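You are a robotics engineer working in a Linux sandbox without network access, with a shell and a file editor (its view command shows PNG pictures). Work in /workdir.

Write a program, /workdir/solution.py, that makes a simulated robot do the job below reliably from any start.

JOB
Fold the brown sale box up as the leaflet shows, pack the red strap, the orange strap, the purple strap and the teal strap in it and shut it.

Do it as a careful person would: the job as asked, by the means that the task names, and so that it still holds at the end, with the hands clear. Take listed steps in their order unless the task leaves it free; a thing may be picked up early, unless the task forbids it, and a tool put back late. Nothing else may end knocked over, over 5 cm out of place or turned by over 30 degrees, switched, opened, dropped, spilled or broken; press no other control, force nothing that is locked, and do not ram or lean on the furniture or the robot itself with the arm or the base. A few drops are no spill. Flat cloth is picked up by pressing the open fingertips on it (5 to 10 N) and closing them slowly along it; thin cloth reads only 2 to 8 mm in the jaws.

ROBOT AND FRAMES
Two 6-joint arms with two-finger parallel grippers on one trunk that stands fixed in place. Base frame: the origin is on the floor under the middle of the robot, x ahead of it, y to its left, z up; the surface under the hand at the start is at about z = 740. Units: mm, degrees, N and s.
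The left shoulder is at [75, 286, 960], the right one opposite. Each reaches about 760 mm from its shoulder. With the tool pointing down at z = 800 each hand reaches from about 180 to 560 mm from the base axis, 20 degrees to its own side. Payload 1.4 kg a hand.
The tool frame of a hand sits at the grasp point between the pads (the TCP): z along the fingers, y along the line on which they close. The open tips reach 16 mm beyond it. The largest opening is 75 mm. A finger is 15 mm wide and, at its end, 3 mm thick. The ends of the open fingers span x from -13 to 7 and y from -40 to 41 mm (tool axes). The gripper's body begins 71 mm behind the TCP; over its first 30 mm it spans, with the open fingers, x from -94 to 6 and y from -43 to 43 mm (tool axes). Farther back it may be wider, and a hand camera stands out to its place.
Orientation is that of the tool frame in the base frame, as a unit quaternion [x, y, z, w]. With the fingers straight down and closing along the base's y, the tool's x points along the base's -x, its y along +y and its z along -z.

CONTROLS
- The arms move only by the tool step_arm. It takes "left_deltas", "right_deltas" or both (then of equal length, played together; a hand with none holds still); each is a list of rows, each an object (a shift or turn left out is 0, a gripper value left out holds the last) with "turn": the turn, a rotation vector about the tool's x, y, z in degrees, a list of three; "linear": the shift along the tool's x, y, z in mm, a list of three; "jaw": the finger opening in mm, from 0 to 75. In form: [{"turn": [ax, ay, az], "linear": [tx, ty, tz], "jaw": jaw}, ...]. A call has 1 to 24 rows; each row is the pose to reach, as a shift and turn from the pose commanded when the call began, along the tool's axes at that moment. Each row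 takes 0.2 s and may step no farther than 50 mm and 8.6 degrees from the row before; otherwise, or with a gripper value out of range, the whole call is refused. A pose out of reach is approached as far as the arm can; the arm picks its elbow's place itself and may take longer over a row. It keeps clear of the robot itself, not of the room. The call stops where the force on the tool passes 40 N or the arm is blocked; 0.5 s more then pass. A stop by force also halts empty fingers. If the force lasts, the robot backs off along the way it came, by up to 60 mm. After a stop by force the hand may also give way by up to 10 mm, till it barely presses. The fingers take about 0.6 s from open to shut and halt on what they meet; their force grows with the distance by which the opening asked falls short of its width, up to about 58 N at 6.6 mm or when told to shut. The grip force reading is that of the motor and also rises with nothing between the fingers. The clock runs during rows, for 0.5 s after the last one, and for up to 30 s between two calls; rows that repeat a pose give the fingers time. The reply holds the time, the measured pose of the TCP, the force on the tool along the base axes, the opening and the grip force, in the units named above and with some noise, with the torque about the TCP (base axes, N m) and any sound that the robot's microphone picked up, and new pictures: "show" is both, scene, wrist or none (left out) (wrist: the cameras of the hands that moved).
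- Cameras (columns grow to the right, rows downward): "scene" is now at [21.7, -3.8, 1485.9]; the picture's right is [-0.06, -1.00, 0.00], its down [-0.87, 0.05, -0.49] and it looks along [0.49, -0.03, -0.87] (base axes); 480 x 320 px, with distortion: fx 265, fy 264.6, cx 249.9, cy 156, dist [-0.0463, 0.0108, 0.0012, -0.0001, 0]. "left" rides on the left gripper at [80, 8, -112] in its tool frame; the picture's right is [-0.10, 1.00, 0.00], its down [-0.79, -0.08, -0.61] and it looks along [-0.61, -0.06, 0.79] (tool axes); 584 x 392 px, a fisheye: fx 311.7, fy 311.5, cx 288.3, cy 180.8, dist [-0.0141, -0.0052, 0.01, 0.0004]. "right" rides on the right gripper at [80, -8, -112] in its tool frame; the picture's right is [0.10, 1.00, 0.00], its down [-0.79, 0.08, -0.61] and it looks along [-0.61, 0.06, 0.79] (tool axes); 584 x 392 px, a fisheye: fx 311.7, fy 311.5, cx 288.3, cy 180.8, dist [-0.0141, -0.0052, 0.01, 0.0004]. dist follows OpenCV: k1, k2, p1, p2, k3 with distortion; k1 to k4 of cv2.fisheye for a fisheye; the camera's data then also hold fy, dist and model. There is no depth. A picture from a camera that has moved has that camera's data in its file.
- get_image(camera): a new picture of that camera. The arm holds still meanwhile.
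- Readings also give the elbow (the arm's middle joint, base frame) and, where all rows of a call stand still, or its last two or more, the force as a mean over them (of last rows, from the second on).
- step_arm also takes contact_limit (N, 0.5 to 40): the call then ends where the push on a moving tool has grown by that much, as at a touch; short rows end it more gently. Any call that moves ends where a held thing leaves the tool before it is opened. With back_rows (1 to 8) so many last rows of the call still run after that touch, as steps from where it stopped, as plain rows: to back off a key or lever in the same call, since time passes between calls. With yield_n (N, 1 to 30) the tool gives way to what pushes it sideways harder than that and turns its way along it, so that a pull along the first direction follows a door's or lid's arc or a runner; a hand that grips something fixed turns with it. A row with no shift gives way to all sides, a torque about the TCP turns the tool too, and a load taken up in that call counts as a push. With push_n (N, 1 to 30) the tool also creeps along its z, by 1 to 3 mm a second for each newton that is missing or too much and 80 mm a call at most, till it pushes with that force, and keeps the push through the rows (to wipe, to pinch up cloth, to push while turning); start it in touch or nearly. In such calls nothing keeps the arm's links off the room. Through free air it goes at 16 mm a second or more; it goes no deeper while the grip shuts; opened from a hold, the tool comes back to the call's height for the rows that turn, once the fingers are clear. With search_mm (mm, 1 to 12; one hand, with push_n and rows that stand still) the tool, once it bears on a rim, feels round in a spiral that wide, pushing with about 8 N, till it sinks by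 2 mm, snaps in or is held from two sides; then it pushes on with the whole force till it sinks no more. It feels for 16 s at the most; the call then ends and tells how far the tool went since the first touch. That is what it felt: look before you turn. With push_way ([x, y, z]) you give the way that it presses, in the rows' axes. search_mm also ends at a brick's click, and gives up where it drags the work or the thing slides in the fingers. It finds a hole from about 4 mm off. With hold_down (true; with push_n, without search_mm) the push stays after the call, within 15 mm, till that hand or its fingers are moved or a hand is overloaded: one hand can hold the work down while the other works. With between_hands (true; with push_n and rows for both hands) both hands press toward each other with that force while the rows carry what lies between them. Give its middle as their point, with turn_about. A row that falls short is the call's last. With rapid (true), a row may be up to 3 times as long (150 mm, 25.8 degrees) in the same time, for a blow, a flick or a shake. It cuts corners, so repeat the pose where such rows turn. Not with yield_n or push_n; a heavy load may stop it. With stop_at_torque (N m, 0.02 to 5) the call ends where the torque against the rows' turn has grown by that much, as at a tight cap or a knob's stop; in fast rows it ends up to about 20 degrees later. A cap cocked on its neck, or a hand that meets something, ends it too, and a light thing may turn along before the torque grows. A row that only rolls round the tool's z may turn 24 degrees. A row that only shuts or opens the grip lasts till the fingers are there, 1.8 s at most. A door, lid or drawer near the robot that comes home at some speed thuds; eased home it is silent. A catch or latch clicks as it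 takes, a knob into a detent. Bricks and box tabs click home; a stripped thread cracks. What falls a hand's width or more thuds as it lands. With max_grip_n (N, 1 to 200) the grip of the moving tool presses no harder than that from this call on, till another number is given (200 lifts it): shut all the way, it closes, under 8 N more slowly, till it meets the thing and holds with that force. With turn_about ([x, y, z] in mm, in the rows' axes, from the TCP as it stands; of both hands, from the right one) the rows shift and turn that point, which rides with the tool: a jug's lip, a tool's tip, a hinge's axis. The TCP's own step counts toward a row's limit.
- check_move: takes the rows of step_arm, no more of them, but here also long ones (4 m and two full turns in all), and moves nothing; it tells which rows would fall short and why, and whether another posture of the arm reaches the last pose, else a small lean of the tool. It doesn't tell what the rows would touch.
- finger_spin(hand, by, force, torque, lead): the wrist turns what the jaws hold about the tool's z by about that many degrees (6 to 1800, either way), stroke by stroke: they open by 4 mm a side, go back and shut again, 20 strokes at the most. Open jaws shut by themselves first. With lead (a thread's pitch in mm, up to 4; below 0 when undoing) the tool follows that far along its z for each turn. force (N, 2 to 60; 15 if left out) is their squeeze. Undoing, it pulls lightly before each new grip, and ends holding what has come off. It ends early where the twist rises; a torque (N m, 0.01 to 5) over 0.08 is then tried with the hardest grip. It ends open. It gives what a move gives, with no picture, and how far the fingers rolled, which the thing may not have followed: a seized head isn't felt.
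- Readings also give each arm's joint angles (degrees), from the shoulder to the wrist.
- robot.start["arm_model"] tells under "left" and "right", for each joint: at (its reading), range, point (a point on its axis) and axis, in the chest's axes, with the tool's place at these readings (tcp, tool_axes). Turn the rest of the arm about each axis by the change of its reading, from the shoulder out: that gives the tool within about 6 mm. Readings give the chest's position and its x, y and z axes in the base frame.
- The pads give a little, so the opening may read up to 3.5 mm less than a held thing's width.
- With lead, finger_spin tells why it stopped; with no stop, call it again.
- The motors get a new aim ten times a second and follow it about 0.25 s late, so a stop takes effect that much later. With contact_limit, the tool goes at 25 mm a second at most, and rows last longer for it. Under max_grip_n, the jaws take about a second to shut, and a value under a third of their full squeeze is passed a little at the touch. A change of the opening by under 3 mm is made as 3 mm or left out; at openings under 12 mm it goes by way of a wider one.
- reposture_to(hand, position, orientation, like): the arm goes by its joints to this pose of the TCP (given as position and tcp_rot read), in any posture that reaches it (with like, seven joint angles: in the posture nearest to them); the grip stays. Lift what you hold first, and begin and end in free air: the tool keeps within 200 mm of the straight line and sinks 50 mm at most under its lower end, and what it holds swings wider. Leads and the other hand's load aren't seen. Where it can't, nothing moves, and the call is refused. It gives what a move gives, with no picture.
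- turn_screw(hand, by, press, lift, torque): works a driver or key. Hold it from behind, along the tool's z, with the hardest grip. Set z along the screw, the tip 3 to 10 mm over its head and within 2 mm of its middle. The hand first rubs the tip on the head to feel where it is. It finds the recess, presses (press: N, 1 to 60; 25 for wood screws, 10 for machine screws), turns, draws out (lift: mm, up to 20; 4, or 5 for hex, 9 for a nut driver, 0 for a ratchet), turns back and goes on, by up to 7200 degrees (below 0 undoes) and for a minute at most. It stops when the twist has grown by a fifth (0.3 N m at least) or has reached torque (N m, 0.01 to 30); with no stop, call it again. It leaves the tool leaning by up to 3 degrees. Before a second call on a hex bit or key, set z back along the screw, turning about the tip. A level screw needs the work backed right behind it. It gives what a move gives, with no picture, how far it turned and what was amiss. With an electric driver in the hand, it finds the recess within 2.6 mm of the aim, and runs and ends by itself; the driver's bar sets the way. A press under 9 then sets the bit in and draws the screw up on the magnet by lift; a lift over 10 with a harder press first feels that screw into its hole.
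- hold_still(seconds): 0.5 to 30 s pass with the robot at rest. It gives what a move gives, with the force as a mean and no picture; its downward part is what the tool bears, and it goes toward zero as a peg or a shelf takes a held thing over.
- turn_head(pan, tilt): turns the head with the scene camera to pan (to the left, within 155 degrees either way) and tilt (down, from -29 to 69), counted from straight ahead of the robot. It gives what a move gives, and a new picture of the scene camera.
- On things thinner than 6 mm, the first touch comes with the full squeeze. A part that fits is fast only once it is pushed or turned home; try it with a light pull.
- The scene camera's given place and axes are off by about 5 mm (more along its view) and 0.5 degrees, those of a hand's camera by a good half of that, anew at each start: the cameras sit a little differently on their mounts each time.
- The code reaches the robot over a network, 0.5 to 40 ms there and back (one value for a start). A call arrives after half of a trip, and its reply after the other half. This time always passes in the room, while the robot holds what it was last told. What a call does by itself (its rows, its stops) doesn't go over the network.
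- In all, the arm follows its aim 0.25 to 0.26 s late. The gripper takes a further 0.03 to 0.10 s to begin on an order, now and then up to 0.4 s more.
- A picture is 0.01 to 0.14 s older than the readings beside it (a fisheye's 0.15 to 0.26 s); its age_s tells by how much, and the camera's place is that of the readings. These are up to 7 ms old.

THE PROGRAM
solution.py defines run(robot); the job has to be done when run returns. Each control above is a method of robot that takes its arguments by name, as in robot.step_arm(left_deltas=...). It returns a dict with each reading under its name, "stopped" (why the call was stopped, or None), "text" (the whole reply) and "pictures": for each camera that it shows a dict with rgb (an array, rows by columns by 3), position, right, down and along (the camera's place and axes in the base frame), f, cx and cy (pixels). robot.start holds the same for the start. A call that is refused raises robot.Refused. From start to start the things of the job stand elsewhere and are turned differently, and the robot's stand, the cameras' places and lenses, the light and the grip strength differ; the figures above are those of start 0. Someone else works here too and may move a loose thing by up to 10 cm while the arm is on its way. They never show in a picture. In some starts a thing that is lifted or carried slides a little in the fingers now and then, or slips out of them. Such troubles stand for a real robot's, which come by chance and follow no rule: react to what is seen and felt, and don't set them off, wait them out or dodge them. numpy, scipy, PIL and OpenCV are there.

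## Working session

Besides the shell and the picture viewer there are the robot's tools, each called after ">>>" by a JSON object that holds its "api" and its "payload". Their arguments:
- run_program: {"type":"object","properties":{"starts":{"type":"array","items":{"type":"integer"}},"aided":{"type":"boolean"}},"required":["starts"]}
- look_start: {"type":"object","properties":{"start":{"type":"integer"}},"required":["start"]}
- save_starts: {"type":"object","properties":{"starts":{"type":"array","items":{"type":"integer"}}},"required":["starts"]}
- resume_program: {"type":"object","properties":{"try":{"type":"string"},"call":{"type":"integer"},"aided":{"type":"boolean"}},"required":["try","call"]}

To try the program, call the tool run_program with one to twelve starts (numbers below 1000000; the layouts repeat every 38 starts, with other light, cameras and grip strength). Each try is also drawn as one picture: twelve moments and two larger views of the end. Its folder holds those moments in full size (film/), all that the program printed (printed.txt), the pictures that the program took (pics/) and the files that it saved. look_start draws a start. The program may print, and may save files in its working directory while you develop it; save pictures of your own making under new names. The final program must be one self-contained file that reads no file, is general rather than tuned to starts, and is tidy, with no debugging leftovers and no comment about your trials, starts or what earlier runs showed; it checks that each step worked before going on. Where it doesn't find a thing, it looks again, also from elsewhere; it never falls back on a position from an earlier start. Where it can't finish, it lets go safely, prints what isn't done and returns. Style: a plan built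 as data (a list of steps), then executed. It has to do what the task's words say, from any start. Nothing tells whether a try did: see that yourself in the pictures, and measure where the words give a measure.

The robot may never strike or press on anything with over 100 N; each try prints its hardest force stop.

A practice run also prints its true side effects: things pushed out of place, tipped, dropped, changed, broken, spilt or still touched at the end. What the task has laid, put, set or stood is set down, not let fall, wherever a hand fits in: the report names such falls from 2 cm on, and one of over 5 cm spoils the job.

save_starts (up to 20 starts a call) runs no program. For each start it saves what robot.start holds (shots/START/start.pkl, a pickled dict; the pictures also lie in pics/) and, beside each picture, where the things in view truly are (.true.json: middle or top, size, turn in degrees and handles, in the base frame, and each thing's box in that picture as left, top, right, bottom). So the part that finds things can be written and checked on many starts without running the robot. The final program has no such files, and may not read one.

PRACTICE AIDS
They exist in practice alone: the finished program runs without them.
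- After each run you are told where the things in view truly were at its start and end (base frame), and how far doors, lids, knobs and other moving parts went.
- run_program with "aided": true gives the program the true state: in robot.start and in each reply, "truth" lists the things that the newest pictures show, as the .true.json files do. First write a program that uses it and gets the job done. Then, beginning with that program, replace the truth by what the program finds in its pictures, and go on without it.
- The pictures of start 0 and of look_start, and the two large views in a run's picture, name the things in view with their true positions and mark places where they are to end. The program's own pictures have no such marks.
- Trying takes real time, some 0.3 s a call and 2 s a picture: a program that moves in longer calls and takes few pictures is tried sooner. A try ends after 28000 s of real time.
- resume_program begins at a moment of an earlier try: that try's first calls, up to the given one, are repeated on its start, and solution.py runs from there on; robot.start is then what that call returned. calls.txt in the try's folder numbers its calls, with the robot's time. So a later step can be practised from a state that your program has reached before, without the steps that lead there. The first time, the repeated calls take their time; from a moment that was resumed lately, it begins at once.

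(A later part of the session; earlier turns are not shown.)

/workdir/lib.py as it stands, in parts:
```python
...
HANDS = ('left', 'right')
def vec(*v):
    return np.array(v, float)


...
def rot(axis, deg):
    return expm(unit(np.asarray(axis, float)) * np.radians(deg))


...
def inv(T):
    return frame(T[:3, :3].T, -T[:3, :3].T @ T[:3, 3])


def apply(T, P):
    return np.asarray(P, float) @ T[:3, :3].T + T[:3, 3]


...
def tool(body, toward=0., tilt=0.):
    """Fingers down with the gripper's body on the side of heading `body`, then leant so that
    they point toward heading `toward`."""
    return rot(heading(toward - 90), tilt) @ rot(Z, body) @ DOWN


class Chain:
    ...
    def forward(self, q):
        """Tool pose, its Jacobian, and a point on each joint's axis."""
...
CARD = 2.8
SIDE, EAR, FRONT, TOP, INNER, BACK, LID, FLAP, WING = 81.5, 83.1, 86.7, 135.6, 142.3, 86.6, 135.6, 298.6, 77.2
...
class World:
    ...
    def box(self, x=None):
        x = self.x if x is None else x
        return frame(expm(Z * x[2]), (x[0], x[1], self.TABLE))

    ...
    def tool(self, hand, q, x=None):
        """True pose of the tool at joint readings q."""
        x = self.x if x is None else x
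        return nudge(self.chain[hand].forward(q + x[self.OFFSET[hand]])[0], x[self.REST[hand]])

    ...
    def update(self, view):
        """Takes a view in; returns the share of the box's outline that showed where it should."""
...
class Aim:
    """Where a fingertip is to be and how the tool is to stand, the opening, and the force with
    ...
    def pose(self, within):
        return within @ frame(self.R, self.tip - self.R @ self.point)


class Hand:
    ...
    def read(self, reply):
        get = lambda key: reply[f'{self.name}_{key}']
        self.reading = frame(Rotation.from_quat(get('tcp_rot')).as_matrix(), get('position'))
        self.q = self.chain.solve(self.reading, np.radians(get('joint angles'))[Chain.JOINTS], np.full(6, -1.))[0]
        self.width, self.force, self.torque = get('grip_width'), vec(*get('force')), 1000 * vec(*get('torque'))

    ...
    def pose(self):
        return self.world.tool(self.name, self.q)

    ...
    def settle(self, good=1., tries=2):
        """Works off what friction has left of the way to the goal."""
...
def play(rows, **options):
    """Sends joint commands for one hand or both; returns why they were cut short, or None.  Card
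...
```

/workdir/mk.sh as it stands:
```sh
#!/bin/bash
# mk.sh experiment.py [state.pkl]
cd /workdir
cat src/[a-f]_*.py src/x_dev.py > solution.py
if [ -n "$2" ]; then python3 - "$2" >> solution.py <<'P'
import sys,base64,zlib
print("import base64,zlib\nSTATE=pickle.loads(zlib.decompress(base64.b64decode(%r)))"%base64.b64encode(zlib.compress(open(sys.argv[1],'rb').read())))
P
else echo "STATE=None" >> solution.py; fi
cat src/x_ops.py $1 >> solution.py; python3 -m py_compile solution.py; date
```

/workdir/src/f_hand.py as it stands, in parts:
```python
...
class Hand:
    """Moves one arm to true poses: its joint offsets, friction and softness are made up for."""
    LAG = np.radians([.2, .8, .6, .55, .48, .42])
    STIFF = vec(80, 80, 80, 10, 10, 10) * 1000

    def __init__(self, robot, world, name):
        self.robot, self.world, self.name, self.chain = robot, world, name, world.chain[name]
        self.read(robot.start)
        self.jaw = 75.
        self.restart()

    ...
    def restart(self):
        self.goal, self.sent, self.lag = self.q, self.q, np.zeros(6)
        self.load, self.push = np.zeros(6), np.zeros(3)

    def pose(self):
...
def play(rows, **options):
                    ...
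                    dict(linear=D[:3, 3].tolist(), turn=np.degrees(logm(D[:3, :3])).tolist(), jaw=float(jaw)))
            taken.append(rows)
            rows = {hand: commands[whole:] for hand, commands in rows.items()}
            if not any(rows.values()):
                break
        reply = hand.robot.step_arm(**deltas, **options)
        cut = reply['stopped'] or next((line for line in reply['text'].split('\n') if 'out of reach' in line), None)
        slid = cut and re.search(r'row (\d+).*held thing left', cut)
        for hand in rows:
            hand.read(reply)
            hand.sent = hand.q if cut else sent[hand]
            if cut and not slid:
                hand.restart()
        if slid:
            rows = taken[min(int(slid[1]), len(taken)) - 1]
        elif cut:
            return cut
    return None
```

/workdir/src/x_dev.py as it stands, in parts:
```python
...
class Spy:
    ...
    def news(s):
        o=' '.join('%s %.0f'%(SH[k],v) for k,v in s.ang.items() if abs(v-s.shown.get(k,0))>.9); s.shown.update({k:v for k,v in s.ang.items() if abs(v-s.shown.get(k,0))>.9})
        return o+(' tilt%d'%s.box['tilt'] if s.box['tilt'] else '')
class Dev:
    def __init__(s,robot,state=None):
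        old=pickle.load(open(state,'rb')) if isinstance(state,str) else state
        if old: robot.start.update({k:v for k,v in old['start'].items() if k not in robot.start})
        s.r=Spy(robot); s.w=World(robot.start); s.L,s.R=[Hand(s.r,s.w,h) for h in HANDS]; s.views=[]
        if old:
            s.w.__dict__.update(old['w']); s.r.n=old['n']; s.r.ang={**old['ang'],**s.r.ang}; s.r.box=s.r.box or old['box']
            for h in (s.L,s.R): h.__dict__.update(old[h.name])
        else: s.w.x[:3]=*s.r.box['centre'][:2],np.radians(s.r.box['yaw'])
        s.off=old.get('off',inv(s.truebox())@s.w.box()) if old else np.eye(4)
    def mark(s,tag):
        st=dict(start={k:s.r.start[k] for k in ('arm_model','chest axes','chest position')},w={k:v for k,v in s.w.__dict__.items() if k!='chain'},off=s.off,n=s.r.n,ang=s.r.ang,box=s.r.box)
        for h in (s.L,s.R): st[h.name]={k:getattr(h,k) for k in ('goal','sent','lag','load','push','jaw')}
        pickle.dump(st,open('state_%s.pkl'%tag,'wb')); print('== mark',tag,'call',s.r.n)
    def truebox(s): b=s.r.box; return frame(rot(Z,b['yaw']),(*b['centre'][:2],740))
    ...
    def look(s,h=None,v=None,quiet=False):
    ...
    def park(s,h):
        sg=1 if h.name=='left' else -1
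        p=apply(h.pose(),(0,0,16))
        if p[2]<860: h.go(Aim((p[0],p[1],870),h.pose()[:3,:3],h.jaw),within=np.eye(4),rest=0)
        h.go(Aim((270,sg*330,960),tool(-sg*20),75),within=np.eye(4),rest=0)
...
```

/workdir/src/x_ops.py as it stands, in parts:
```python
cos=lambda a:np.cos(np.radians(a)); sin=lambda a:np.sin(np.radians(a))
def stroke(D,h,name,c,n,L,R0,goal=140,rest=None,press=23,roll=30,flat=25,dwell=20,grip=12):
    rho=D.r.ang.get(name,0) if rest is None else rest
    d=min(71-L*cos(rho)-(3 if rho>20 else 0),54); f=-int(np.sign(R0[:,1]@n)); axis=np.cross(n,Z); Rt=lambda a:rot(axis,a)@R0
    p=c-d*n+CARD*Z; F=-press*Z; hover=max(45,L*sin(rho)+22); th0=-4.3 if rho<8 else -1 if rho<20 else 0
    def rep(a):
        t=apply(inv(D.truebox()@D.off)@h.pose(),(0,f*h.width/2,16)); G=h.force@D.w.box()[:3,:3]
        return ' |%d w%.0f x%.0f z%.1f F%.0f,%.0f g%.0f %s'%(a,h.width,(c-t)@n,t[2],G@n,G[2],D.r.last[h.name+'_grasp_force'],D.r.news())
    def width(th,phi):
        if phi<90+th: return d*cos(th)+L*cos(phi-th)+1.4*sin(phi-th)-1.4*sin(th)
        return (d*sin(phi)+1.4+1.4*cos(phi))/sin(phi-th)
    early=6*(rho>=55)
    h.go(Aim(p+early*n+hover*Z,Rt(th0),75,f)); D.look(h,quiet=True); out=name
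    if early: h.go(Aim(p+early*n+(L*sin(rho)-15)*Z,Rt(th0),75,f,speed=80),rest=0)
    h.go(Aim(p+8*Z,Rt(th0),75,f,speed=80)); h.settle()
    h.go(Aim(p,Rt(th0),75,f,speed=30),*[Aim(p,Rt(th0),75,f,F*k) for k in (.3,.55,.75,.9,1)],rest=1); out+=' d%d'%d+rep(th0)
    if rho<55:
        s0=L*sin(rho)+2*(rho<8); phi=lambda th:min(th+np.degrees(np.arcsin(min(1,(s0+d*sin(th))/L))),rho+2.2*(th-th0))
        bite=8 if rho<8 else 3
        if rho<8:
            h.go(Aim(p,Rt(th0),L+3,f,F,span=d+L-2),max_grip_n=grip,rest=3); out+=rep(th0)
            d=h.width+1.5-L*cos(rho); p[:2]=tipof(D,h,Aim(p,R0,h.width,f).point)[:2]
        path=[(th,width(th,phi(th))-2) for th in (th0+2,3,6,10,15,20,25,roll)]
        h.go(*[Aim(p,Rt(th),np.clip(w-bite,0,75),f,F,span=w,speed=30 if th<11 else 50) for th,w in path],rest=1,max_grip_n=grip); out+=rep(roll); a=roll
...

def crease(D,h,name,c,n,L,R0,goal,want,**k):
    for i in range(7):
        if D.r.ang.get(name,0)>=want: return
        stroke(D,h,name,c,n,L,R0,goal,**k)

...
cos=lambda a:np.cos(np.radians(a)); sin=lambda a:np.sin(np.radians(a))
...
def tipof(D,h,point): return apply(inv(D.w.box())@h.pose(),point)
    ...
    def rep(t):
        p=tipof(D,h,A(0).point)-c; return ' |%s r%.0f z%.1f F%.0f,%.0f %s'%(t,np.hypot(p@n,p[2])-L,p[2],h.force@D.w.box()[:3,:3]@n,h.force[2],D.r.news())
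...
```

>>> {"api": "resume_program", "payload": {"try": "059_start1", "call": 582, "aided": true}}

```text
start 1: the program ran to its end; ended at 1109 s after 13 calls; force stops 1, the hardest at 42 N; side effects: sale box lid is still touched; sale box right dust is still touched; picture: runs/060_start1/film.png
truly, at the start (base frame, mm): brown sale box middle [390.0, -96.0, 741.0], turned 1.0 degrees; red strap middle [642.0, 340.0, 750.0], turned 92.0 degrees; brown sale box inside top [390.0, -94.0, 743.0], turned 1.0 degrees; orange strap middle [520.0, 357.0, 750.0], turned -107.0 degrees; purple strap middle [430.0, -369.0, 750.0], turned 40.0 degrees; teal strap middle [517.0, -411.0, 750.0], turned 61.0 degrees; brown sale box left lid wing middle [289.0, 122.0, 741.0], turned to 0.0 degrees (shut 90.0, open 0.0); brown sale box lid middle [385.0, 121.0, 741.0], turned to 0.0 degrees (shut 90.0, open 0.0); brown sale box left back ear middle [282.0, 12.0, 741.0], turned to 0.0 degrees (shut 90.0, open 0.0); brown sale box back wall middle [387.0, 15.0, 741.0], turned to -0.0 degrees (shut 90.0, open 0.0); brown sale box left front ear middle [287.0, -211.0, 741.0], turned to -0.0 degrees (shut 90.0, open 0.0); brown sale box front wall middle [393.0, -207.0, 741.0], turned to -0.0 degrees (shut 90.0, open 0.0); brown sale box wall top middle [394.0, -235.0, 741.0], turned to -0.0 degrees (shut 90.0, open 0.0); brown sale box inner wall middle [395.0, -263.0, 741.0], turned to 0.0 degrees (shut 90.0, open 0.0); brown sale box lid flap middle [382.0, 222.0, 741.0], turned to 0.0 degrees (shut 90.0, open 0.0); brown sale box left side middle [284.0, -99.0, 741.0], turned to -0.0 degrees (shut 90.0, open 0.0)
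truly, at the end (base frame, mm): brown sale box middle [406.0, -83.0, 746.0], turned -3.0 degrees; brown sale box inside top [407.0, -82.0, 748.0], turned -3.0 degrees; orange strap middle [520.0, 357.0, 750.0], turned -107.0 degrees; purple strap middle [430.0, -369.0, 750.0], turned 40.0 degrees; teal strap middle [517.0, -411.0, 750.0], turned 61.0 degrees; brown sale box right lid wing middle [515.0, 131.0, 742.0], turned to 2.8 degrees (shut 90.0, open 0.0); brown sale box lid middle [419.0, 133.0, 746.0], turned to 0.0 degrees (shut 90.0, open 0.0); brown sale box lid flap middle [424.0, 213.0, 766.0], turned to 94.1 degrees (shut 90.0, open 0.0); brown sale box back wall middle [413.0, 28.0, 746.0], turned to -0.0 degrees (shut 90.0, open 0.0); brown sale box right back ear middle [466.0, -2.0, 767.0], turned to 86.5 degrees (shut 90.0, open 0.0); brown sale box left lid wing middle [343.0, 141.0, 769.0], turned to 88.8 degrees (shut 90.0, open 0.0); brown sale box left back ear middle [359.0, 4.0, 774.0], turned to 87.1 degrees (shut 90.0, open 0.0); brown sale box right side middle [489.0, -88.0, 766.0], turned to 90.0 degrees (shut 90.0, open 0.0); brown sale box left side middle [326.0, -79.0, 775.0], turned to 89.8 degrees (shut 90.0, open 0.0); leaflet middle [698.0, -51.0, 873.0], turned -91.0 degrees; brown sale box wall top middle [404.0, -167.0, 795.0], turned to 87.8 degrees (shut 90.0, open 0.0)
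truly, parts that move: brown sale box left lid wing turns from 90 (shut) to 0 (open) degrees: 0 at the start, 0 to 88.9 on the way, 88.8 at the end; brown sale box lid turns from 90 (shut) to 0 (open) degrees: 0 at the start, -0.2 to 0 on the way, 0 at the end; brown sale box left back ear turns from 90 (shut) to 0 (open) degrees: 0 at the start, 0 to 87.1 on the way, 87.1 at the end; brown sale box back wall turns from 90 (shut) to 0 (open) degrees: -0 at the start, -0.1 to -0 on the way, -0 at the end; brown sale box left front ear turns from 90 (shut) to 0 (open) degrees: -0 at the start, -0 to 89.6 on the way, 89.6 at the end; brown sale box front wall turns from 90 (shut) to 0 (open) degrees: -0 at the start, -0 to 89.4 on the way, 89.4 at the end; brown sale box wall top turns from 90 (shut) to 0 (open) degrees: -0 at the start, -0 to 87.8 on the way, 87.8 at the end; brown sale box inner wall turns from 90 (shut) to 0 (open) degrees: 0 at the start, 0 to 91.4 on the way, 91.4 at the end
  look left 0.85 box [409.5 -84.6] -1.5 err [-6.5 -0.5] 0.5 W- 89 BE- 87 FE- 90 F 89 T 88 I 91 FL 94 S- 90 FE+ 90 S+ 90 W+ 10 BE+ 86
hover tq59 l tip [ 40.7 226.   41.6] F[-5.  2. -0.] w75 g0 | box+0+0+0° 
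8 tq-31 l tip [ 38.7 224.9   9.9] F[1. 1. 2.] w75 g0 | box+0-1+0° W+ 6 tilt4
settled tq-59 l tip [ 42.4 221.   10.6] F[ 1. -0. -1.] w75 g0 | box+3+2-2° W+ 8
  look left 0.82 box [417.2 -83. ] -3.2 err [-11.2  -0.6] 0.2 
looked tq-58 l tip [ 38.5 220.6  10. ] F[ 1. -0. -1.] w75 g0 | box+0+0-0° 
touch tq241 l tip [ 39.9 224.8   7.3] F[-7.  1.  4.] w74 g0 | box+0+0-0° W+ 4 tilt4
k0.15 tq332 l tip [ 39.6 224.4   6.5] F[ 2. -2. 10.] w74 g0 | box+0+0-0°  tilt4
k0.30 tq524 l tip [ 39.6 224.4   6. ] F[ 2. -1. 13.] w74 g0 | box+0+0-0°  tilt4
k0.55 tq724 l tip [ 39.3 224.4   5. ] F[ 1. -2. 18.] w74 g0 | box+0+0-0°  tilt4
k0.75 tq866 l tip [ 39.5 224.2   4.1] F[-2. -1. 23.] w74 g0 | box+0+0-0°  tilt4
k1.00 tq967 l tip [ 39.3 224.    3.2] F[-9.  2. 28.] w74 g0 | box+0+0-0°  tilt3
  look left 0.63 box [417.6 -81.4] -2.4 err [-11.6  -2.1] -0.6  tilt3
```

```bash
cd /workdir && python3 - <<'E'
s=open('src/x_ops.py').read()
s=s.replace("""    if early: h.go(Aim(p+early*n+(L*sin(rho)-15)*Z,Rt(th0),75,f,speed=80),rest=0)
    h.go(Aim(p+8*Z,Rt(th0),75,f,speed=80)); h.settle()
""","""    h.go(Aim(p+early*n+(L*sin(rho)+9)*Z,Rt(th0),75,f,speed=80)); h.settle(1,3); out+=rep(99)
    if early: h.go(Aim(p+early*n+(L*sin(rho)-15)*Z,Rt(th0),75,f,speed=80),rest=0)
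    if rho>8: h.go(Aim(p+6*Z,Rt(th0),75,f,speed=80)); h.settle()
""")
open('src/x_ops.py','w').write(s)
E
cat > e.py <<'E'
def go(D,L,R):
    crease(D,L,'wing+',vec(WING,225,0),X,40.8,tool(-90),168,88,flat=18,dwell=8)
    D.park(L); D.look()
    D.mark('wings')
E
./mk.sh e.py runs/059_start1/state_wings.pkl
```

```text
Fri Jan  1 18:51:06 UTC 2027
```

>>> {"api": "resume_program", "payload": {"try": "059_start1", "call": 582, "aided": true}}

```text
start 1: the program ran to its end; ended at 1284 s after 108 calls; force stops 1, the hardest at 41 N; side effects: none; picture: runs/061_start1/film.png
truly, at the start (base frame, mm): brown sale box middle [390.0, -96.0, 741.0], turned 1.0 degrees; red strap middle [642.0, 340.0, 750.0], turned 92.0 degrees; brown sale box inside top [390.0, -94.0, 743.0], turned 1.0 degrees; orange strap middle [520.0, 357.0, 750.0], turned -107.0 degrees; purple strap middle [430.0, -369.0, 750.0], turned 40.0 degrees; teal strap middle [517.0, -411.0, 750.0], turned 61.0 degrees; brown sale box left lid wing middle [289.0, 122.0, 741.0], turned to 0.0 degrees (shut 90.0, open 0.0); brown sale box lid middle [385.0, 121.0, 741.0], turned to 0.0 degrees (shut 90.0, open 0.0); brown sale box left back ear middle [282.0, 12.0, 741.0], turned to 0.0 degrees (shut 90.0, open 0.0); brown sale box back wall middle [387.0, 15.0, 741.0], turned to -0.0 degrees (shut 90.0, open 0.0); brown sale box left front ear middle [287.0, -211.0, 741.0], turned to -0.0 degrees (shut 90.0, open 0.0); brown sale box front wall middle [393.0, -207.0, 741.0], turned to -0.0 degrees (shut 90.0, open 0.0); brown sale box wall top middle [394.0, -235.0, 741.0], turned to -0.0 degrees (shut 90.0, open 0.0); brown sale box inner wall middle [395.0, -263.0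, 741.0], turned to 0.0 degrees (shut 90.0, open 0.0); brown sale box lid flap middle [382.0, 222.0, 741.0], turned to 0.0 degrees (shut 90.0, open 0.0); brown sale box left side middle [284.0, -99.0, 741.0], turned to -0.0 degrees (shut 90.0, open 0.0)
truly, at the end (base frame, mm): brown sale box middle [345.0, -127.0, 742.0], turned 14.0 degrees; red strap middle [642.0, 340.0, 750.0], turned 92.0 degrees; brown sale box inside top [345.0, -125.0, 743.0], turned 14.0 degrees; orange strap middle [520.0, 357.0, 750.0], turned -107.0 degrees; purple strap middle [430.0, -369.0, 750.0], turned 40.0 degrees; teal strap middle [517.0, -411.0, 750.0], turned 61.0 degrees; brown sale box wall top middle [365.0, -208.0, 791.0], turned to 87.8 degrees (shut 90.0, open 0.0); brown sale box front wall middle [366.0, -211.0, 766.0], turned to 89.4 degrees (shut 90.0, open 0.0); brown sale box inner wall middle [364.0, -204.0, 767.0], turned to 91.4 degrees (shut 90.0, open 0.0); brown sale box lid flap middle [275.0, 162.0, 762.0], turned to 93.8 degrees (shut 90.0, open 0.0); brown sale box left side middle [266.0, -146.0, 766.0], turned to 89.8 degrees (shut 90.0, open 0.0); brown sale box left lid wing middle [218.0, 70.0, 760.0], turned to 88.4 degrees (shut 90.0, open 0.0); brown sale box lid middle [294.0, 85.0, 741.0], turned to 0.0 degrees (shut 90.0, open 0.0); brown sale box right lid wing middle [386.0, 110.0, 746.0], turned to 13.6 degrees (shut 90.0, open 0.0); brown sale box left back ear middle [273.0, -57.0, 766.0], turned to 86.5 degrees (shut 90.0, open 0.0); brown sale box right side middle [424.0, -107.0, 766.0], turned to 89.9 degrees (shut 90.0, open 0.0)
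truly, parts that move: brown sale box left lid wing turns from 90 (shut) to 0 (open) degrees: 0 at the start, 0 to 88.8 on the way, 88.4 at the end; brown sale box lid turns from 90 (shut) to 0 (open) degrees: 0 at the start, -0.2 to 0.4 on the way, 0 at the end; brown sale box left back ear turns from 90 (shut) to 0 (open) degrees: 0 at the start, 0 to 87.1 on the way, 86.5 at the end; brown sale box back wall turns from 90 (shut) to 0 (open) degrees: -0 at the start, -0.5 to -0 on the way, -0 at the end; brown sale box left front ear turns from 90 (shut) to 0 (open) degrees: -0 at the start, -0 to -0 on the way, -0 at the end; brown sale box front wall turns from 90 (shut) to 0 (open) degrees: -0 at the start, -0 to 89.4 on the way, 89.4 at the end; brown sale box wall top turns from 90 (shut) to 0 (open) degrees: -0 at the start, -0 to 87.8 on the way, 87.8 at the end; brown sale box inner wall turns from 90 (shut) to 0 (open) degrees: 0 at the start, 0 to 91.4 on the way, 91.4 at the end
wing+ |99 w75 x35 z15.5 F5,0 g0 W- 89 BE- 87 FE- 90 F 89 T 88 I 91 FL 94 S- 90 FE+ 90 S+ 90 W+ 10 BE+ 86 d30 |-1 w74 x37 z2.1 F-7,27 g0 W+ 1 tilt1 |30 w57 x44 z-0.2 F3,20 g0 W+ 10 |148 w43 x43 z-0.1 F3,21 g0  |148 w30 x43 z-0.2 F0,21 g0  |148 w17 x43 z-0.6 F3,21 g0  | rest 
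wing+ |99 w75 x35 z18.8 F2,0 g0  d30 |-1 w74 x39 z3.3 F-2,28 g0 W+ 2 tilt3 |30 w55 x44 z-0.1 F2,23 g0 W+ 10 |148 w41 x43 z-0.3 F1,23 g0  |148 w27 x43 z-0.3 F3,22 g0  |148 w17 x43 z-0.4 F2,20 g0  | rest 
   !! stop stopped in row 4 (left hand): the force on the tool passed its limit at 41 N (the readings are from after the 
wing+ |99 w75 x33 z14.3 F4,-1 g0  d30 |-1 w75 x34 z1.5 F-1,27 g0  |30 w57 x34 z0.2 F4,16 g5 W+ 58 |148 w45 x16 z0.4 F5,16 g2 W+ 46 |148 w35 x3 z2.3 F5,18 g18 W+ 41 |148 w31 x1 z4.6 F7,18 g26 W+ 44 | rest W+ 27
wing+ |99 w74 x25 z27.6 F0,0 g0  d31 |0 w74 x24 z0.1 F6,28 g0  |30 w46 x15 z0.0 F8,16 g4 W+ 48 |149 w38 x7 z0.0 F8,16 g5 W+ 41 |149 w32 x-1 z4.2 F7,18 g23 W+ 43 |149 w30 x1 z5.5 F8,19 g26  | rest W+ 22
wing+ |99 w75 x23 z27.3 F3,-1 g0  d30 |0 w74 x29 z0.1 F3,27 g0  |30 w48 x21 z0.6 F7,15 g6 W+ 55 |148 w39 x9 z0.5 F8,16 g3 W+ 46 |148 w32 x2 z4.1 F6,19 g20 W+ 48 |148 w27 x-0 z7.5 F6,22 g29 W+ 52 | rest W+ 24
wing+ |99 w75 x25 z29.0 F3,-1 g0  d30 |0 w75 x30 z0.6 F4,27 g0  |30 w49 x28 z1.1 F6,17 g4 W+ 64 |148 w39 x10 z1.0 F6,16 g1 W+ 55 |148 w32 x4 z3.7 F7,21 g18 W+ 57 |148 w28 x3 z6.1 F5,24 g26 W+ 60 | rest W+ 32
wing+ |99 w75 x44 z35.4 F1,-0 g0  d33 |0 w75 x53 z0.1 F4,26 g0 W+ 1 |30 w39 x55 z1.4 F6,16 g0 W+ 14 |152 w31 x57 z1.1 F7,17 g0  |152 w24 x56 z1.0 F6,19 g0  |152 w20 x56 z0.8 F7,19 g0  | rest 
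  look None 0.98 box [ 352.1 -125.8] 13.5 err [-7.2  0.5] 0.5 
== mark wings call 690
```

```bash
cd /workdir && cat > e.py <<'E'
def sync(h):
    T=h.chain.forward(h.goal)[0]
    r=h.robot.reposture_to(hand=h.name,position=T[:3,3].tolist(),orientation=Rotation.from_matrix(T[:3,:3]).as_quat().tolist(),like=np.insert(np.degrees(h.goal),2,0).tolist())
    h.read(r); h.sent=h.goal; h.lag=np.zeros(6); print('sync',r['time_s'],r['text'][:150].replace('\n',' / '),np.degrees(h.sent-h.q).round(2))
def go(D,L,R):
    h=L; np.set_printoptions(precision=2)
    def probe():
        q0=h.goal.copy(); out=[]
        for s in (1,-1):
            play({h:[(q0-s*np.radians(3),75),(q0,75),(q0,75),(q0,75),(q0,75)]}); out.append(np.degrees(h.sent-h.q))
        print('  centre',(out[0]+out[1])/2,'half',(out[0]-out[1])/2,D.r.last['time_s'])
    for k in range(2):
        for p,Rr in (((460,140,850),tool(-90)),((350,-50,850),tool(0)),((500,300,850),tool(60))):
            h.go(Aim(p,Rr,75),within=np.eye(4)); probe()
        if k==0: sync(h)
    h=R
    for k in range(2):
        for p,Rr in (((460,-140,850),tool(90)),((400,-350,850),tool(0))):
            h.go(Aim(p,Rr,75),within=np.eye(4)); probe()
        if k==0: sync(h)
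E
./mk.sh e.py runs/059_start1/state_wings.pkl
```

```text
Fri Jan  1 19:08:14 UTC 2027
```

>>> {"api": "resume_program", "payload": {"try": "059_start1", "call": 582, "aided": true}}

```text
start 1: the program ran to its end; ended at 1173 s after 33 calls; force stops 0; side effects: none; picture: runs/062_start1/film.png
truly, at the start (base frame, mm): brown sale box middle [390.0, -96.0, 741.0], turned 1.0 degrees; red strap middle [642.0, 340.0, 750.0], turned 92.0 degrees; brown sale box inside top [390.0, -94.0, 743.0], turned 1.0 degrees; orange strap middle [520.0, 357.0, 750.0], turned -107.0 degrees; purple strap middle [430.0, -369.0, 750.0], turned 40.0 degrees; teal strap middle [517.0, -411.0, 750.0], turned 61.0 degrees; brown sale box left lid wing middle [289.0, 122.0, 741.0], turned to 0.0 degrees (shut 90.0, open 0.0); brown sale box lid middle [385.0, 121.0, 741.0], turned to 0.0 degrees (shut 90.0, open 0.0); brown sale box left back ear middle [282.0, 12.0, 741.0], turned to 0.0 degrees (shut 90.0, open 0.0); brown sale box back wall middle [387.0, 15.0, 741.0], turned to -0.0 degrees (shut 90.0, open 0.0); brown sale box left front ear middle [287.0, -211.0, 741.0], turned to -0.0 degrees (shut 90.0, open 0.0); brown sale box front wall middle [393.0, -207.0, 741.0], turned to -0.0 degrees (shut 90.0, open 0.0); brown sale box wall top middle [394.0, -235.0, 741.0], turned to -0.0 degrees (shut 90.0, open 0.0); brown sale box inner wall middle [395.0, -263.0, 741.0], turned to 0.0 degrees (shut 90.0, open 0.0); brown sale box lid flap middle [382.0, 222.0, 741.0], turned to 0.0 degrees (shut 90.0, open 0.0); brown sale box left side middle [284.0, -99.0, 741.0], turned to -0.0 degrees (shut 90.0, open 0.0)
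truly, at the end (base frame, mm): brown sale box middle [403.0, -85.0, 742.0], turned -1.0 degrees; red strap middle [642.0, 340.0, 750.0], turned 92.0 degrees; brown sale box inside top [403.0, -84.0, 743.0], turned -1.0 degrees; orange strap middle [520.0, 357.0, 750.0], turned -107.0 degrees; purple strap middle [430.0, -369.0, 750.0], turned 40.0 degrees; teal strap middle [517.0, -411.0, 750.0], turned 61.0 degrees; brown sale box lid flap middle [408.0, 212.0, 762.0], turned to 94.1 degrees (shut 90.0, open 0.0); brown sale box wall top middle [402.0, -169.0, 791.0], turned to 87.8 degrees (shut 90.0, open 0.0); brown sale box front wall middle [402.0, -172.0, 766.0], turned to 89.4 degrees (shut 90.0, open 0.0); brown sale box right lid wing middle [502.0, 134.0, 745.0], turned to 10.1 degrees (shut 90.0, open 0.0); brown sale box inner wall middle [402.0, -165.0, 767.0], turned to 91.4 degrees (shut 90.0, open 0.0); brown sale box lid middle [406.0, 132.0, 741.0], turned to 0.0 degrees (shut 90.0, open 0.0); brown sale box left lid wing middle [329.0, 136.0, 761.0], turned to 88.8 degrees (shut 90.0, open 0.0); brown sale box left side middle [322.0, -84.0, 766.0], turned to 89.8 degrees (shut 90.0, open 0.0); brown sale box right side middle [485.0, -87.0, 766.0], turned to 90.0 degrees (shut 90.0, open 0.0); brown sale box back wall middle [405.0, 26.0, 742.0], turned to -0.0 degrees (shut 90.0, open 0.0)
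truly, parts that move: brown sale box left lid wing turns from 90 (shut) to 0 (open) degrees: 0 at the start, 0 to 88.8 on the way, 88.8 at the end; brown sale box lid turns from 90 (shut) to 0 (open) degrees: 0 at the start, 0 to 0 on the way, 0 at the end; brown sale box left back ear turns from 90 (shut) to 0 (open) degrees: 0 at the start, 0 to 87.1 on the way, 87.1 at the end; brown sale box back wall turns from 90 (shut) to 0 (open) degrees: -0 at the start, -0 to -0 on the way, -0 at the end; brown sale box left front ear turns from 90 (shut) to 0 (open) degrees: -0 at the start, -0 to -0 on the way, -0 at the end; brown sale box front wall turns from 90 (shut) to 0 (open) degrees: -0 at the start, -0 to 89.4 on the way, 89.4 at the end; brown sale box wall top turns from 90 (shut) to 0 (open) degrees: -0 at the start, -0 to 87.8 on the way, 87.8 at the end; brown sale box inner wall turns from 90 (shut) to 0 (open) degrees: 0 at the start, 0 to 91.4 on the way, 91.4 at the end
  centre [ 0.4  -1.79  1.32 -2.06  1.26  0.82] half [0.1  1.04 0.05 0.89 0.38 0.22] 1101.7
  centre [ 0.29 -0.96  0.51 -1.62  1.72  0.71] half [0.31 0.99 0.73 0.39 0.4  0.58] 1109.4
  centre [ 0.24 -2.73  1.66 -2.23  0.02  0.66] half [ 0.25  0.92 -0.18  0.66  0.52  0.25] 1116.4
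sync 1117.2 time_s: 1117.2 / left_position: [489.1, 299.1, 859.3] / left_tcp_rot: [-0.506, 0.862, 0.017, -0.029] / left_force: [4.9, -0.1, -0.2] / left_torque: [0.0, 0.02 [-0.09 -1.05  0.44 -0.6  -0.37  0.05]
  centre [ 0.22 -0.01 -0.64  0.37 -0.09  0.05] half [0.19 1.09 0.24 0.63 0.42 0.45] 1127.2
  centre [-0.11 -0.7   0.32 -0.43 -0.14 -0.06] half [0.32 1.22 0.01 0.48 0.41 0.45] 1134.8
  centre [-0.06 -0.11  0.   -0.02  0.08 -0.12] half [0.37 1.14 0.56 0.57 0.47 0.49] 1141.8
  centre [ 0.53 -0.66  0.63 -0.46  0.34  0.25] half [0.19 1.08 0.02 0.66 0.31 0.48] 1148.9
  centre [ 0.39 -0.8   0.75 -0.24  0.33  0.2 ] half [0.18 1.11 0.27 0.51 0.52 0.36] 1156.5
sync 1157.3 time_s: 1157.3 / left_position: [485.9, 296.6, 856.0] / left_tcp_rot: [-0.508, 0.86, 0.02, -0.034] / left_force: [-0.3, -0.6, -1.7] / left_torque: [0.08, 0.04 [ 0.11 -1.18  0.53 -0.72 -0.2  -0.14]
  centre [-0.06  0.25 -0.24  0.32  0.01  0.01] half [0.2  0.94 0.59 0.28 0.56 0.28] 1164.9
  centre [ 0.04 -0.23 -0.02  0.07 -0.05  0.06] half [0.28 1.01 0.41 0.41 0.56 0.35] 1172.6
```

```bash
cd /workdir && python3 - <<'E'
s=open('src/f_hand.py').read()
s=s.replace("LAG = np.radians([.2, .8, .6, .55, .48, .42])","LAG = np.radians([.22, .9, .55, .55, .48, .42])")
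s=s.replace("""        self.goal, self.sent, self.lag = self.q, self.q, np.zeros(6)
        self.load, self.push = np.zeros(6), np.zeros(3)
""","""        self.goal, self.lag, self.load, self.push = self.q, np.zeros(6), np.zeros(6), np.zeros(3)
        self.command(self.q)

    def command(self, q):
        \"\"\"Rows count from the last command, which is unknown at the start and after a stop: this sets it.\"\"\"
        T = self.chain.forward(q)[0]
        self.read(self.robot.reposture_to(
            hand=self.name, position=T[:3, 3].tolist(), orientation=Rotation.from_matrix(T[:3, :3]).as_quat().tolist(),
            like=np.insert(np.degrees(q), 2, 0).tolist()))
        self.sent = q
""")
s=s.replace("""        for hand in rows:
            hand.read(reply)
            hand.sent = hand.q if cut else sent[hand]
            if cut and not slid:
                hand.restart()
        if slid:
            rows = taken[min(int(slid[1]), len(taken)) - 1]
        elif cut:
            return cut
""","""        if slid:
            rows = taken[min(int(slid[1]), len(taken)) - 1]
        for hand, commands in rows.items():
            hand.read(reply)
            hand.sent = sent[hand]
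            if slid:
                hand.command(commands[0][0] if commands else sent[hand])
            elif cut:
                hand.restart()
        if cut and not slid:
            return cut
""")
open('src/f_hand.py','w').write(s)
s=open('src/x_dev.py').read()
s=s.replace("""s.L,s.R=[Hand(s.r,s.w,h) for h in HANDS]; s.views=[]
""","""s.views=[]
        cmd=Hand.command
        if old and old.get('v'): Hand.command=lambda h,q:None
        s.L,s.R=[Hand(s.r,s.w,h) for h in HANDS]; Hand.command=cmd; s.r.n0=s.r.n
""")
s=s.replace("""s.r.n=old['n'];""","""s.r.n+=old['n'];""")
s=s.replace("""            for h in (s.L,s.R): h.__dict__.update(old[h.name])
""","""            for h in (s.L,s.R): h.__dict__.update(old[h.name] if old.get('v') else dict(jaw=old[h.name]['jaw']))
""")
s=s.replace("st=dict(start=","st=dict(v=1,start=")
open('src/x_dev.py','w').write(s)
E
cat > e.py <<'E'
def go(D,L,R):
    crease(D,L,'wing+',vec(WING,225,0),X,40.8,tool(-90),168,88,flat=18,dwell=8)
    D.park(L); D.look()
    D.mark('wings')
E
./mk.sh e.py runs/059_start1/state_wings.pkl
```

```text
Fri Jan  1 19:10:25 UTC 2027
```

>>> {"api": "resume_program", "payload": {"try": "059_start1", "call": 582, "aided": true}}

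```text
start 1: the program ran to its end; ended at 1277 s after 103 calls; force stops 0; side effects: none; picture: runs/063_start1/film.png
truly, at the start (base frame, mm): brown sale box middle [390.0, -96.0, 741.0], turned 1.0 degrees; red strap middle [642.0, 340.0, 750.0], turned 92.0 degrees; brown sale box inside top [390.0, -94.0, 743.0], turned 1.0 degrees; orange strap middle [520.0, 357.0, 750.0], turned -107.0 degrees; purple strap middle [430.0, -369.0, 750.0], turned 40.0 degrees; teal strap middle [517.0, -411.0, 750.0], turned 61.0 degrees; brown sale box left lid wing middle [289.0, 122.0, 741.0], turned to 0.0 degrees (shut 90.0, open 0.0); brown sale box lid middle [385.0, 121.0, 741.0], turned to 0.0 degrees (shut 90.0, open 0.0); brown sale box left back ear middle [282.0, 12.0, 741.0], turned to 0.0 degrees (shut 90.0, open 0.0); brown sale box back wall middle [387.0, 15.0, 741.0], turned to -0.0 degrees (shut 90.0, open 0.0); brown sale box left front ear middle [287.0, -211.0, 741.0], turned to -0.0 degrees (shut 90.0, open 0.0); brown sale box front wall middle [393.0, -207.0, 741.0], turned to -0.0 degrees (shut 90.0, open 0.0); brown sale box wall top middle [394.0, -235.0, 741.0], turned to -0.0 degrees (shut 90.0, open 0.0); brown sale box inner wall middle [395.0, -263.0, 741.0], turned to 0.0 degrees (shut 90.0, open 0.0); brown sale box lid flap middle [382.0, 222.0, 741.0], turned to 0.0 degrees (shut 90.0, open 0.0); brown sale box left side middle [284.0, -99.0, 741.0], turned to -0.0 degrees (shut 90.0, open 0.0)
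truly, at the end (base frame, mm): brown sale box middle [343.0, -125.0, 742.0], turned 22.0 degrees; red strap middle [642.0, 340.0, 750.0], turned 92.0 degrees; brown sale box inside top [342.0, -123.0, 743.0], turned 22.0 degrees; orange strap middle [520.0, 357.0, 750.0], turned -107.0 degrees; purple strap middle [430.0, -369.0, 750.0], turned 40.0 degrees; teal strap middle [517.0, -411.0, 750.0], turned 61.0 degrees; brown sale box wall top middle [373.0, -203.0, 791.0], turned to 87.8 degrees (shut 90.0, open 0.0); brown sale box front wall middle [375.0, -206.0, 766.0], turned to 89.4 degrees (shut 90.0, open 0.0); brown sale box inner wall middle [372.0, -199.0, 767.0], turned to 91.4 degrees (shut 90.0, open 0.0); brown sale box left side middle [267.0, -155.0, 766.0], turned to 89.8 degrees (shut 90.0, open 0.0); brown sale box lid flap middle [233.0, 151.0, 762.0], turned to 93.8 degrees (shut 90.0, open 0.0); brown sale box right lid wing middle [337.0, 110.0, 760.0], turned to 77.5 degrees (shut 90.0, open 0.0); brown sale box left back ear middle [261.0, -66.0, 766.0], turned to 86.5 degrees (shut 90.0, open 0.0); brown sale box lid middle [262.0, 77.0, 741.0], turned to 0.0 degrees (shut 90.0, open 0.0); brown sale box right side middle [418.0, -95.0, 766.0], turned to 90.0 degrees (shut 90.0, open 0.0); brown sale box left lid wing middle [189.0, 52.0, 760.0], turned to 88.3 degrees (shut 90.0, open 0.0)
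truly, parts that move: brown sale box left lid wing turns from 90 (shut) to 0 (open) degrees: 0 at the start, 0 to 88.8 on the way, 88.3 at the end; brown sale box lid turns from 90 (shut) to 0 (open) degrees: 0 at the start, 0 to 0.1 on the way, 0 at the end; brown sale box left back ear turns from 90 (shut) to 0 (open) degrees: 0 at the start, 0 to 87.1 on the way, 86.5 at the end; brown sale box back wall turns from 90 (shut) to 0 (open) degrees: -0 at the start, -0.1 to -0 on the way, -0 at the end; brown sale box left front ear turns from 90 (shut) to 0 (open) degrees: -0 at the start, -0 to -0 on the way, -0 at the end; brown sale box front wall turns from 90 (shut) to 0 (open) degrees: -0 at the start, -0 to 89.4 on the way, 89.4 at the end; brown sale box wall top turns from 90 (shut) to 0 (open) degrees: -0 at the start, -0 to 87.8 on the way, 87.8 at the end; brown sale box inner wall turns from 90 (shut) to 0 (open) degrees: 0 at the start, 0 to 91.4 on the way, 91.4 at the end
wing+ |99 w75 x31 z19.1 F-0,2 g0 W- 89 BE- 87 FE- 90 F 89 T 88 I 91 FL 94 S- 90 FE+ 90 S+ 90 W+ 10 BE+ 86 d30 |-1 w75 x30 z1.6 F1,26 g0  |30 w55 x26 z0.1 F2,18 g3 W+ 57 |148 w42 x12 z-0.1 F5,16 g1 W+ 44 |148 w32 x-1 z3.5 F3,18 g24 W+ 43 |148 w26 x-2 z7.7 F4,18 g27 W+ 46 | rest W+ 20
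wing+ |99 w75 x28 z27.6 F-3,2 g0  d29 |0 w75 x27 z1.1 F-0,25 g0  |30 w50 x25 z0.2 F4,16 g4 W+ 55 |147 w38 x7 z0.4 F6,15 g1 W+ 42 |147 w31 x2 z4.7 F7,16 g18 W+ 45 |147 w27 x0 z7.5 F6,19 g28 W+ 48 | rest W+ 23
wing+ |99 w75 x31 z27.2 F-4,1 g0  d30 |0 w75 x30 z1.5 F-3,26 g0  |30 w48 x21 z0.6 F4,19 g2 W+ 60 |148 w38 x8 z0.7 F5,15 g2 W+ 50 |148 w32 x3 z4.9 F7,16 g15 W+ 52 |148 w27 x2 z8.0 F5,19 g26 W+ 55 | rest W+ 29
wing+ |99 w75 x33 z31.8 F4,-0 g0  d32 |0 w75 x30 z1.6 F1,26 g0  |30 w43 x16 z1.0 F5,17 g3 W+ 63 |151 w35 x5 z1.5 F6,16 g15 W+ 55 |151 w29 x2 z5.9 F4,20 g23 W+ 61 |151 w26 x2 z8.3 F3,22 g25 W+ 64 | rest W+ 34
wing+ |99 w75 x38 z32.4 F-2,1 g0  d34 |0 w75 x30 z1.2 F1,26 g0  |30 w39 x8 z2.2 F5,13 g3 W+ 64 |153 w34 x7 z1.6 F6,19 g10 W+ 61 |153 w27 x4 z6.3 F4,21 g16 W+ 68 |153 w21 x4 z11.4 F3,26 g22 W+ 76 | rest W+ 38
wing+ |99 w75 x35 z37.9 F-1,1 g0  d35 |0 w75 x35 z2.2 F2,27 g0  |30 w39 x38 z2.6 F0,21 g0 W+ 109 |156 w32 x38 z2.4 F1,23 g0 W+ 119 |156 w24 x37 z2.4 F2,23 g0 W+ 134 |156 w19 x36 z1.9 F1,24 g0 W+ 146 | rest W+ 78
wing+ |99 w75 x48 z51.7 F1,-2 g0  d54 |0 w75 x50 z1.3 F2,27 g0  |134 w40 x50 z2.5 F3,15 g0 W+ 125 |168 w41 x42 z2.1 F2,18 g3 W+ 103 F18 | rest W+ 78
  look None 0.90 box [ 348.8 -123.5] 21.5 err [-5.9  0.7] 0.5 
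== mark wings call 685
```

```bash
cd /workdir && python3 - <<'E'
s=open('src/x_ops.py').read()
a=s.index('def stroke'); b=s.index('def crease')
s=s[:a]+'''def stroke(D,h,name,c,n,L,R0,goal=160,rest=None,press=23,roll=30,flat=25,dwell=20,grip=11):
    rho=D.r.ang.get(name,0) if rest is None else rest
    d=min(70.5-L*cos(rho)-(2 if rho>20 else 0),54); f=-int(np.sign(R0[:,1]@n)); axis=np.cross(n,Z); Rt=lambda a:rot(axis,a)@R0
    p=c-d*n+CARD*Z; F=-press*Z; hover=max(45,L*sin(rho)+22); th0=-4.3 if rho<8 else -1 if rho<20 else 0
    def rep(a):
        t=apply(inv(D.truebox()@D.off)@h.pose(),(0,f*h.width/2,16)); G=h.force@D.w.box()[:3,:3]
        return ' |%d w%.0f x%.0f z%.1f F%.0f,%.0f g%.0f %s'%(a,h.width,(c-t)@n,t[2],G@n,G[2],D.r.last[h.name+'_grasp_force'],D.r.news())
    def width(th,phi):
        if phi<90+th: return d*cos(th)+L*cos(phi-th)+1.4*sin(phi-th)-1.4*sin(th)
        return (d*sin(phi)+1.4+1.4*cos(phi))/sin(phi-th)
    early=6*(rho>=55)
    h.go(Aim(p+early*n+hover*Z,Rt(th0),75,f)); D.look(h,quiet=True); out=name
    h.go(Aim(p+early*n+(L*sin(rho)+9)*Z,Rt(th0),75,f,speed=80)); h.settle(1,3)
    if early: h.go(Aim(p+early*n+(L*sin(rho)-15)*Z,Rt(th0),75,f,speed=80),rest=0)
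    if rho>8: h.go(Aim(p+6*Z,Rt(th0),75,f,speed=80)); h.settle()
    h.go(Aim(p,Rt(th0),75,f,speed=30),*[Aim(p,Rt(th0),75,f,F*k) for k in (.3,.55,.75,.9,1)],rest=1); out+=' d%d'%d+rep(th0)
    if rho<55:
        s0=L*sin(rho)+2*(rho<8); phi=lambda th:th+np.degrees(np.arcsin(min(1,(s0+d*sin(th))/L)))
        w0=d+L*cos(rho)-2
        h.go(Aim(p,Rt(th0),L+3 if rho<8 else w0-6,f,F,span=w0),max_grip_n=grip,rest=3); out+=rep(th0)
        if rho<30: d=h.width+1.5-L*cos(rho); p[:2]=tipof(D,h,Aim(p,R0,h.width,f).point)[:2]
        path=[(th,min(h.width,width(th,phi(th))-2)) for th in (th0+2,3,6,10,15,20,25,roll)]
        h.go(*[Aim(p,Rt(th),np.clip(w-5,0,75),f,F,span=w,speed=30 if th<11 else 50) for th,w in path],rest=1,max_grip_n=grip); out+=rep(roll); a=roll
        if phi(roll)-roll>48 and goal>90:
            end=min(90+roll+np.degrees(np.arcsin((d*cos(roll)-7)/L)),goal)
            ws=np.linspace(h.width,width(roll,end),int((h.width-width(roll,end))/3.1)+1)[1:]
            for part in np.array_split(ws,2): h.go(*[Aim(p,Rt(roll),w,f,F) for w in part],rest=2,max_grip_n=30); out+=rep(end)
        h.go(*[Aim(p,Rt(roll),x,f,F) for x in np.linspace(min(75,h.width+4),75,4)],Aim(p,Rt(0),75,f,F*.5),Aim(p+max(hover,L+18)*Z,Rt(0),75,f,speed=120),rest=1)
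    else:
        r=min(d-14,.72*L); F=F*.9
        def on(g):
            u,z=d+r*cos(g)+1.4*sin(g),r*sin(g)-1.4*cos(g)-1.4
            return np.degrees(np.arctan2(z,u)),min(75,np.hypot(u,z))
        path=[*zip(np.linspace(0,on(100)[0],6)[1:],np.linspace(75,on(100)[1],6)[1:]),*[on(g) for g in (112,124,136,146,154)]]
        h.go(*[Aim(p,Rt(a),w,f,F,speed=70) for a,w in path],rest=2,max_grip_n=25); a,w=path[-1]; out+=rep(154)
        tip=lambda g:c+n*(r*cos(g)+1.4*sin(g))+Z*(1.4+r*sin(g)-1.4*cos(g))
        h.go(*[Aim(tip(154+(goal-154)*k),Rt(a+(3-a)*k),w,-f,-Z*np.interp(k,(0,1),(16,flat))) for k in np.linspace(0,1,6)[1:]],rest=dwell,max_grip_n=60); out+=rep(goal)
        h.go(Aim(tip(142),Rt(3),w,-f,speed=60),*[Aim(tip(g),Rt(3),w+(75-w)*k,-f,speed=100) for g,k in ((120,.5),(95,1),(65,1))],Aim(tip(65)+(L+20-tip(65)[2])*Z,Rt(3),75,-f,speed=120),rest=1)
    print(out,'| rest',D.r.news())

'''+s[b:]
open('src/x_ops.py','w').write(s)
E
./mk.sh e.py runs/059_start1/state_wings.pkl
```

```text
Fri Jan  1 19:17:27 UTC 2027
```

>>> {"api": "resume_program", "payload": {"try": "059_start1", "call": 582, "aided": true}}

```text
start 1: the program ran to its end; ended at 1176 s after 46 calls; force stops 0; side effects: none; picture: runs/064_start1/film.png
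truly, at the start (base frame, mm): brown sale box middle [390.0, -96.0, 741.0], turned 1.0 degrees; red strap middle [642.0, 340.0, 750.0], turned 92.0 degrees; brown sale box inside top [390.0, -94.0, 743.0], turned 1.0 degrees; orange strap middle [520.0, 357.0, 750.0], turned -107.0 degrees; purple strap middle [430.0, -369.0, 750.0], turned 40.0 degrees; teal strap middle [517.0, -411.0, 750.0], turned 61.0 degrees; brown sale box left lid wing middle [289.0, 122.0, 741.0], turned to 0.0 degrees (shut 90.0, open 0.0); brown sale box lid middle [385.0, 121.0, 741.0], turned to 0.0 degrees (shut 90.0, open 0.0); brown sale box left back ear middle [282.0, 12.0, 741.0], turned to 0.0 degrees (shut 90.0, open 0.0); brown sale box back wall middle [387.0, 15.0, 741.0], turned to -0.0 degrees (shut 90.0, open 0.0); brown sale box left front ear middle [287.0, -211.0, 741.0], turned to -0.0 degrees (shut 90.0, open 0.0); brown sale box front wall middle [393.0, -207.0, 741.0], turned to -0.0 degrees (shut 90.0, open 0.0); brown sale box wall top middle [394.0, -235.0, 741.0], turned to -0.0 degrees (shut 90.0, open 0.0); brown sale box inner wall middle [395.0, -263.0, 741.0], turned to 0.0 degrees (shut 90.0, open 0.0); brown sale box lid flap middle [382.0, 222.0, 741.0], turned to 0.0 degrees (shut 90.0, open 0.0); brown sale box left side middle [284.0, -99.0, 741.0], turned to -0.0 degrees (shut 90.0, open 0.0)
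truly, at the end (base frame, mm): brown sale box middle [393.0, -90.0, 742.0], turned 4.0 degrees; red strap middle [642.0, 340.0, 750.0], turned 92.0 degrees; brown sale box inside top [393.0, -89.0, 743.0], turned 4.0 degrees; orange strap middle [520.0, 357.0, 750.0], turned -107.0 degrees; purple strap middle [430.0, -369.0, 750.0], turned 40.0 degrees; teal strap middle [517.0, -411.0, 750.0], turned 61.0 degrees; brown sale box lid flap middle [370.0, 206.0, 762.0], turned to 94.1 degrees (shut 90.0, open 0.0); brown sale box wall top middle [400.0, -174.0, 791.0], turned to 87.8 degrees (shut 90.0, open 0.0); brown sale box front wall middle [400.0, -177.0, 766.0], turned to 89.4 degrees (shut 90.0, open 0.0); brown sale box inner wall middle [400.0, -170.0, 767.0], turned to 91.4 degrees (shut 90.0, open 0.0); brown sale box left lid wing middle [299.0, 124.0, 761.0], turned to 88.8 degrees (shut 90.0, open 0.0); brown sale box left side middle [312.0, -97.0, 766.0], turned to 89.8 degrees (shut 90.0, open 0.0); brown sale box lid middle [377.0, 126.0, 741.0], turned to 0.0 degrees (shut 90.0, open 0.0); brown sale box right lid wing middle [451.0, 135.0, 760.0], turned to 94.8 degrees (shut 90.0, open 0.0); brown sale box right side middle [475.0, -84.0, 766.0], turned to 90.0 degrees (shut 90.0, open 0.0); brown sale box left back ear middle [333.0, -10.0, 766.0], turned to 87.0 degrees (shut 90.0, open 0.0)
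truly, parts that move: brown sale box left lid wing turns from 90 (shut) to 0 (open) degrees: 0 at the start, 0 to 88.8 on the way, 88.8 at the end; brown sale box lid turns from 90 (shut) to 0 (open) degrees: 0 at the start, 0 to 0.1 on the way, 0 at the end; brown sale box left back ear turns from 90 (shut) to 0 (open) degrees: 0 at the start, 0 to 87.1 on the way, 87 at the end; brown sale box back wall turns from 90 (shut) to 0 (open) degrees: -0 at the start, -0.1 to -0 on the way, -0 at the end; brown sale box left front ear turns from 90 (shut) to 0 (open) degrees: -0 at the start, -0 to -0 on the way, -0 at the end; brown sale box front wall turns from 90 (shut) to 0 (open) degrees: -0 at the start, -0 to 89.4 on the way, 89.4 at the end; brown sale box wall top turns from 90 (shut) to 0 (open) degrees: -0 at the start, -0 to 87.8 on the way, 87.8 at the end; brown sale box inner wall turns from 90 (shut) to 0 (open) degrees: 0 at the start, 0 to 91.4 on the way, 91.4 at the end
wing+ d30 |-1 w75 x32 z1.6 F-1,25 g0 W- 89 BE- 87 FE- 90 F 89 T 88 I 91 FL 94 S- 90 FE+ 90 S+ 90 W+ 10 BE+ 86 |-1 w73 x33 z1.8 F3,20 g11  |30 w56 x32 z0.3 F4,18 g4 W+ 62 | rest W+ 28
wing+ d32 |0 w75 x34 z1.4 F1,26 g0  |0 w70 x36 z2.0 F-1,21 g6  |30 w40 x30 z0.3 F4,16 g2 W+ 86 |156 w27 x22 z0.3 F6,15 g0 W+ 96 |156 w17 x21 z0.0 F7,16 g0 W+ 110 | rest W+ 57
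wing+ d46 |0 w75 x46 z1.1 F0,26 g0  |154 w23 x44 z1.1 F0,16 g0 W+ 148 |168 w23 x42 z1.7 F-1,17 g0 W+ 172 | rest W+ 95
  look None 0.99 box [400.6 -88.8] 4.1 err [-7.7 -0.6] -0.1 
== mark wings call 628
```

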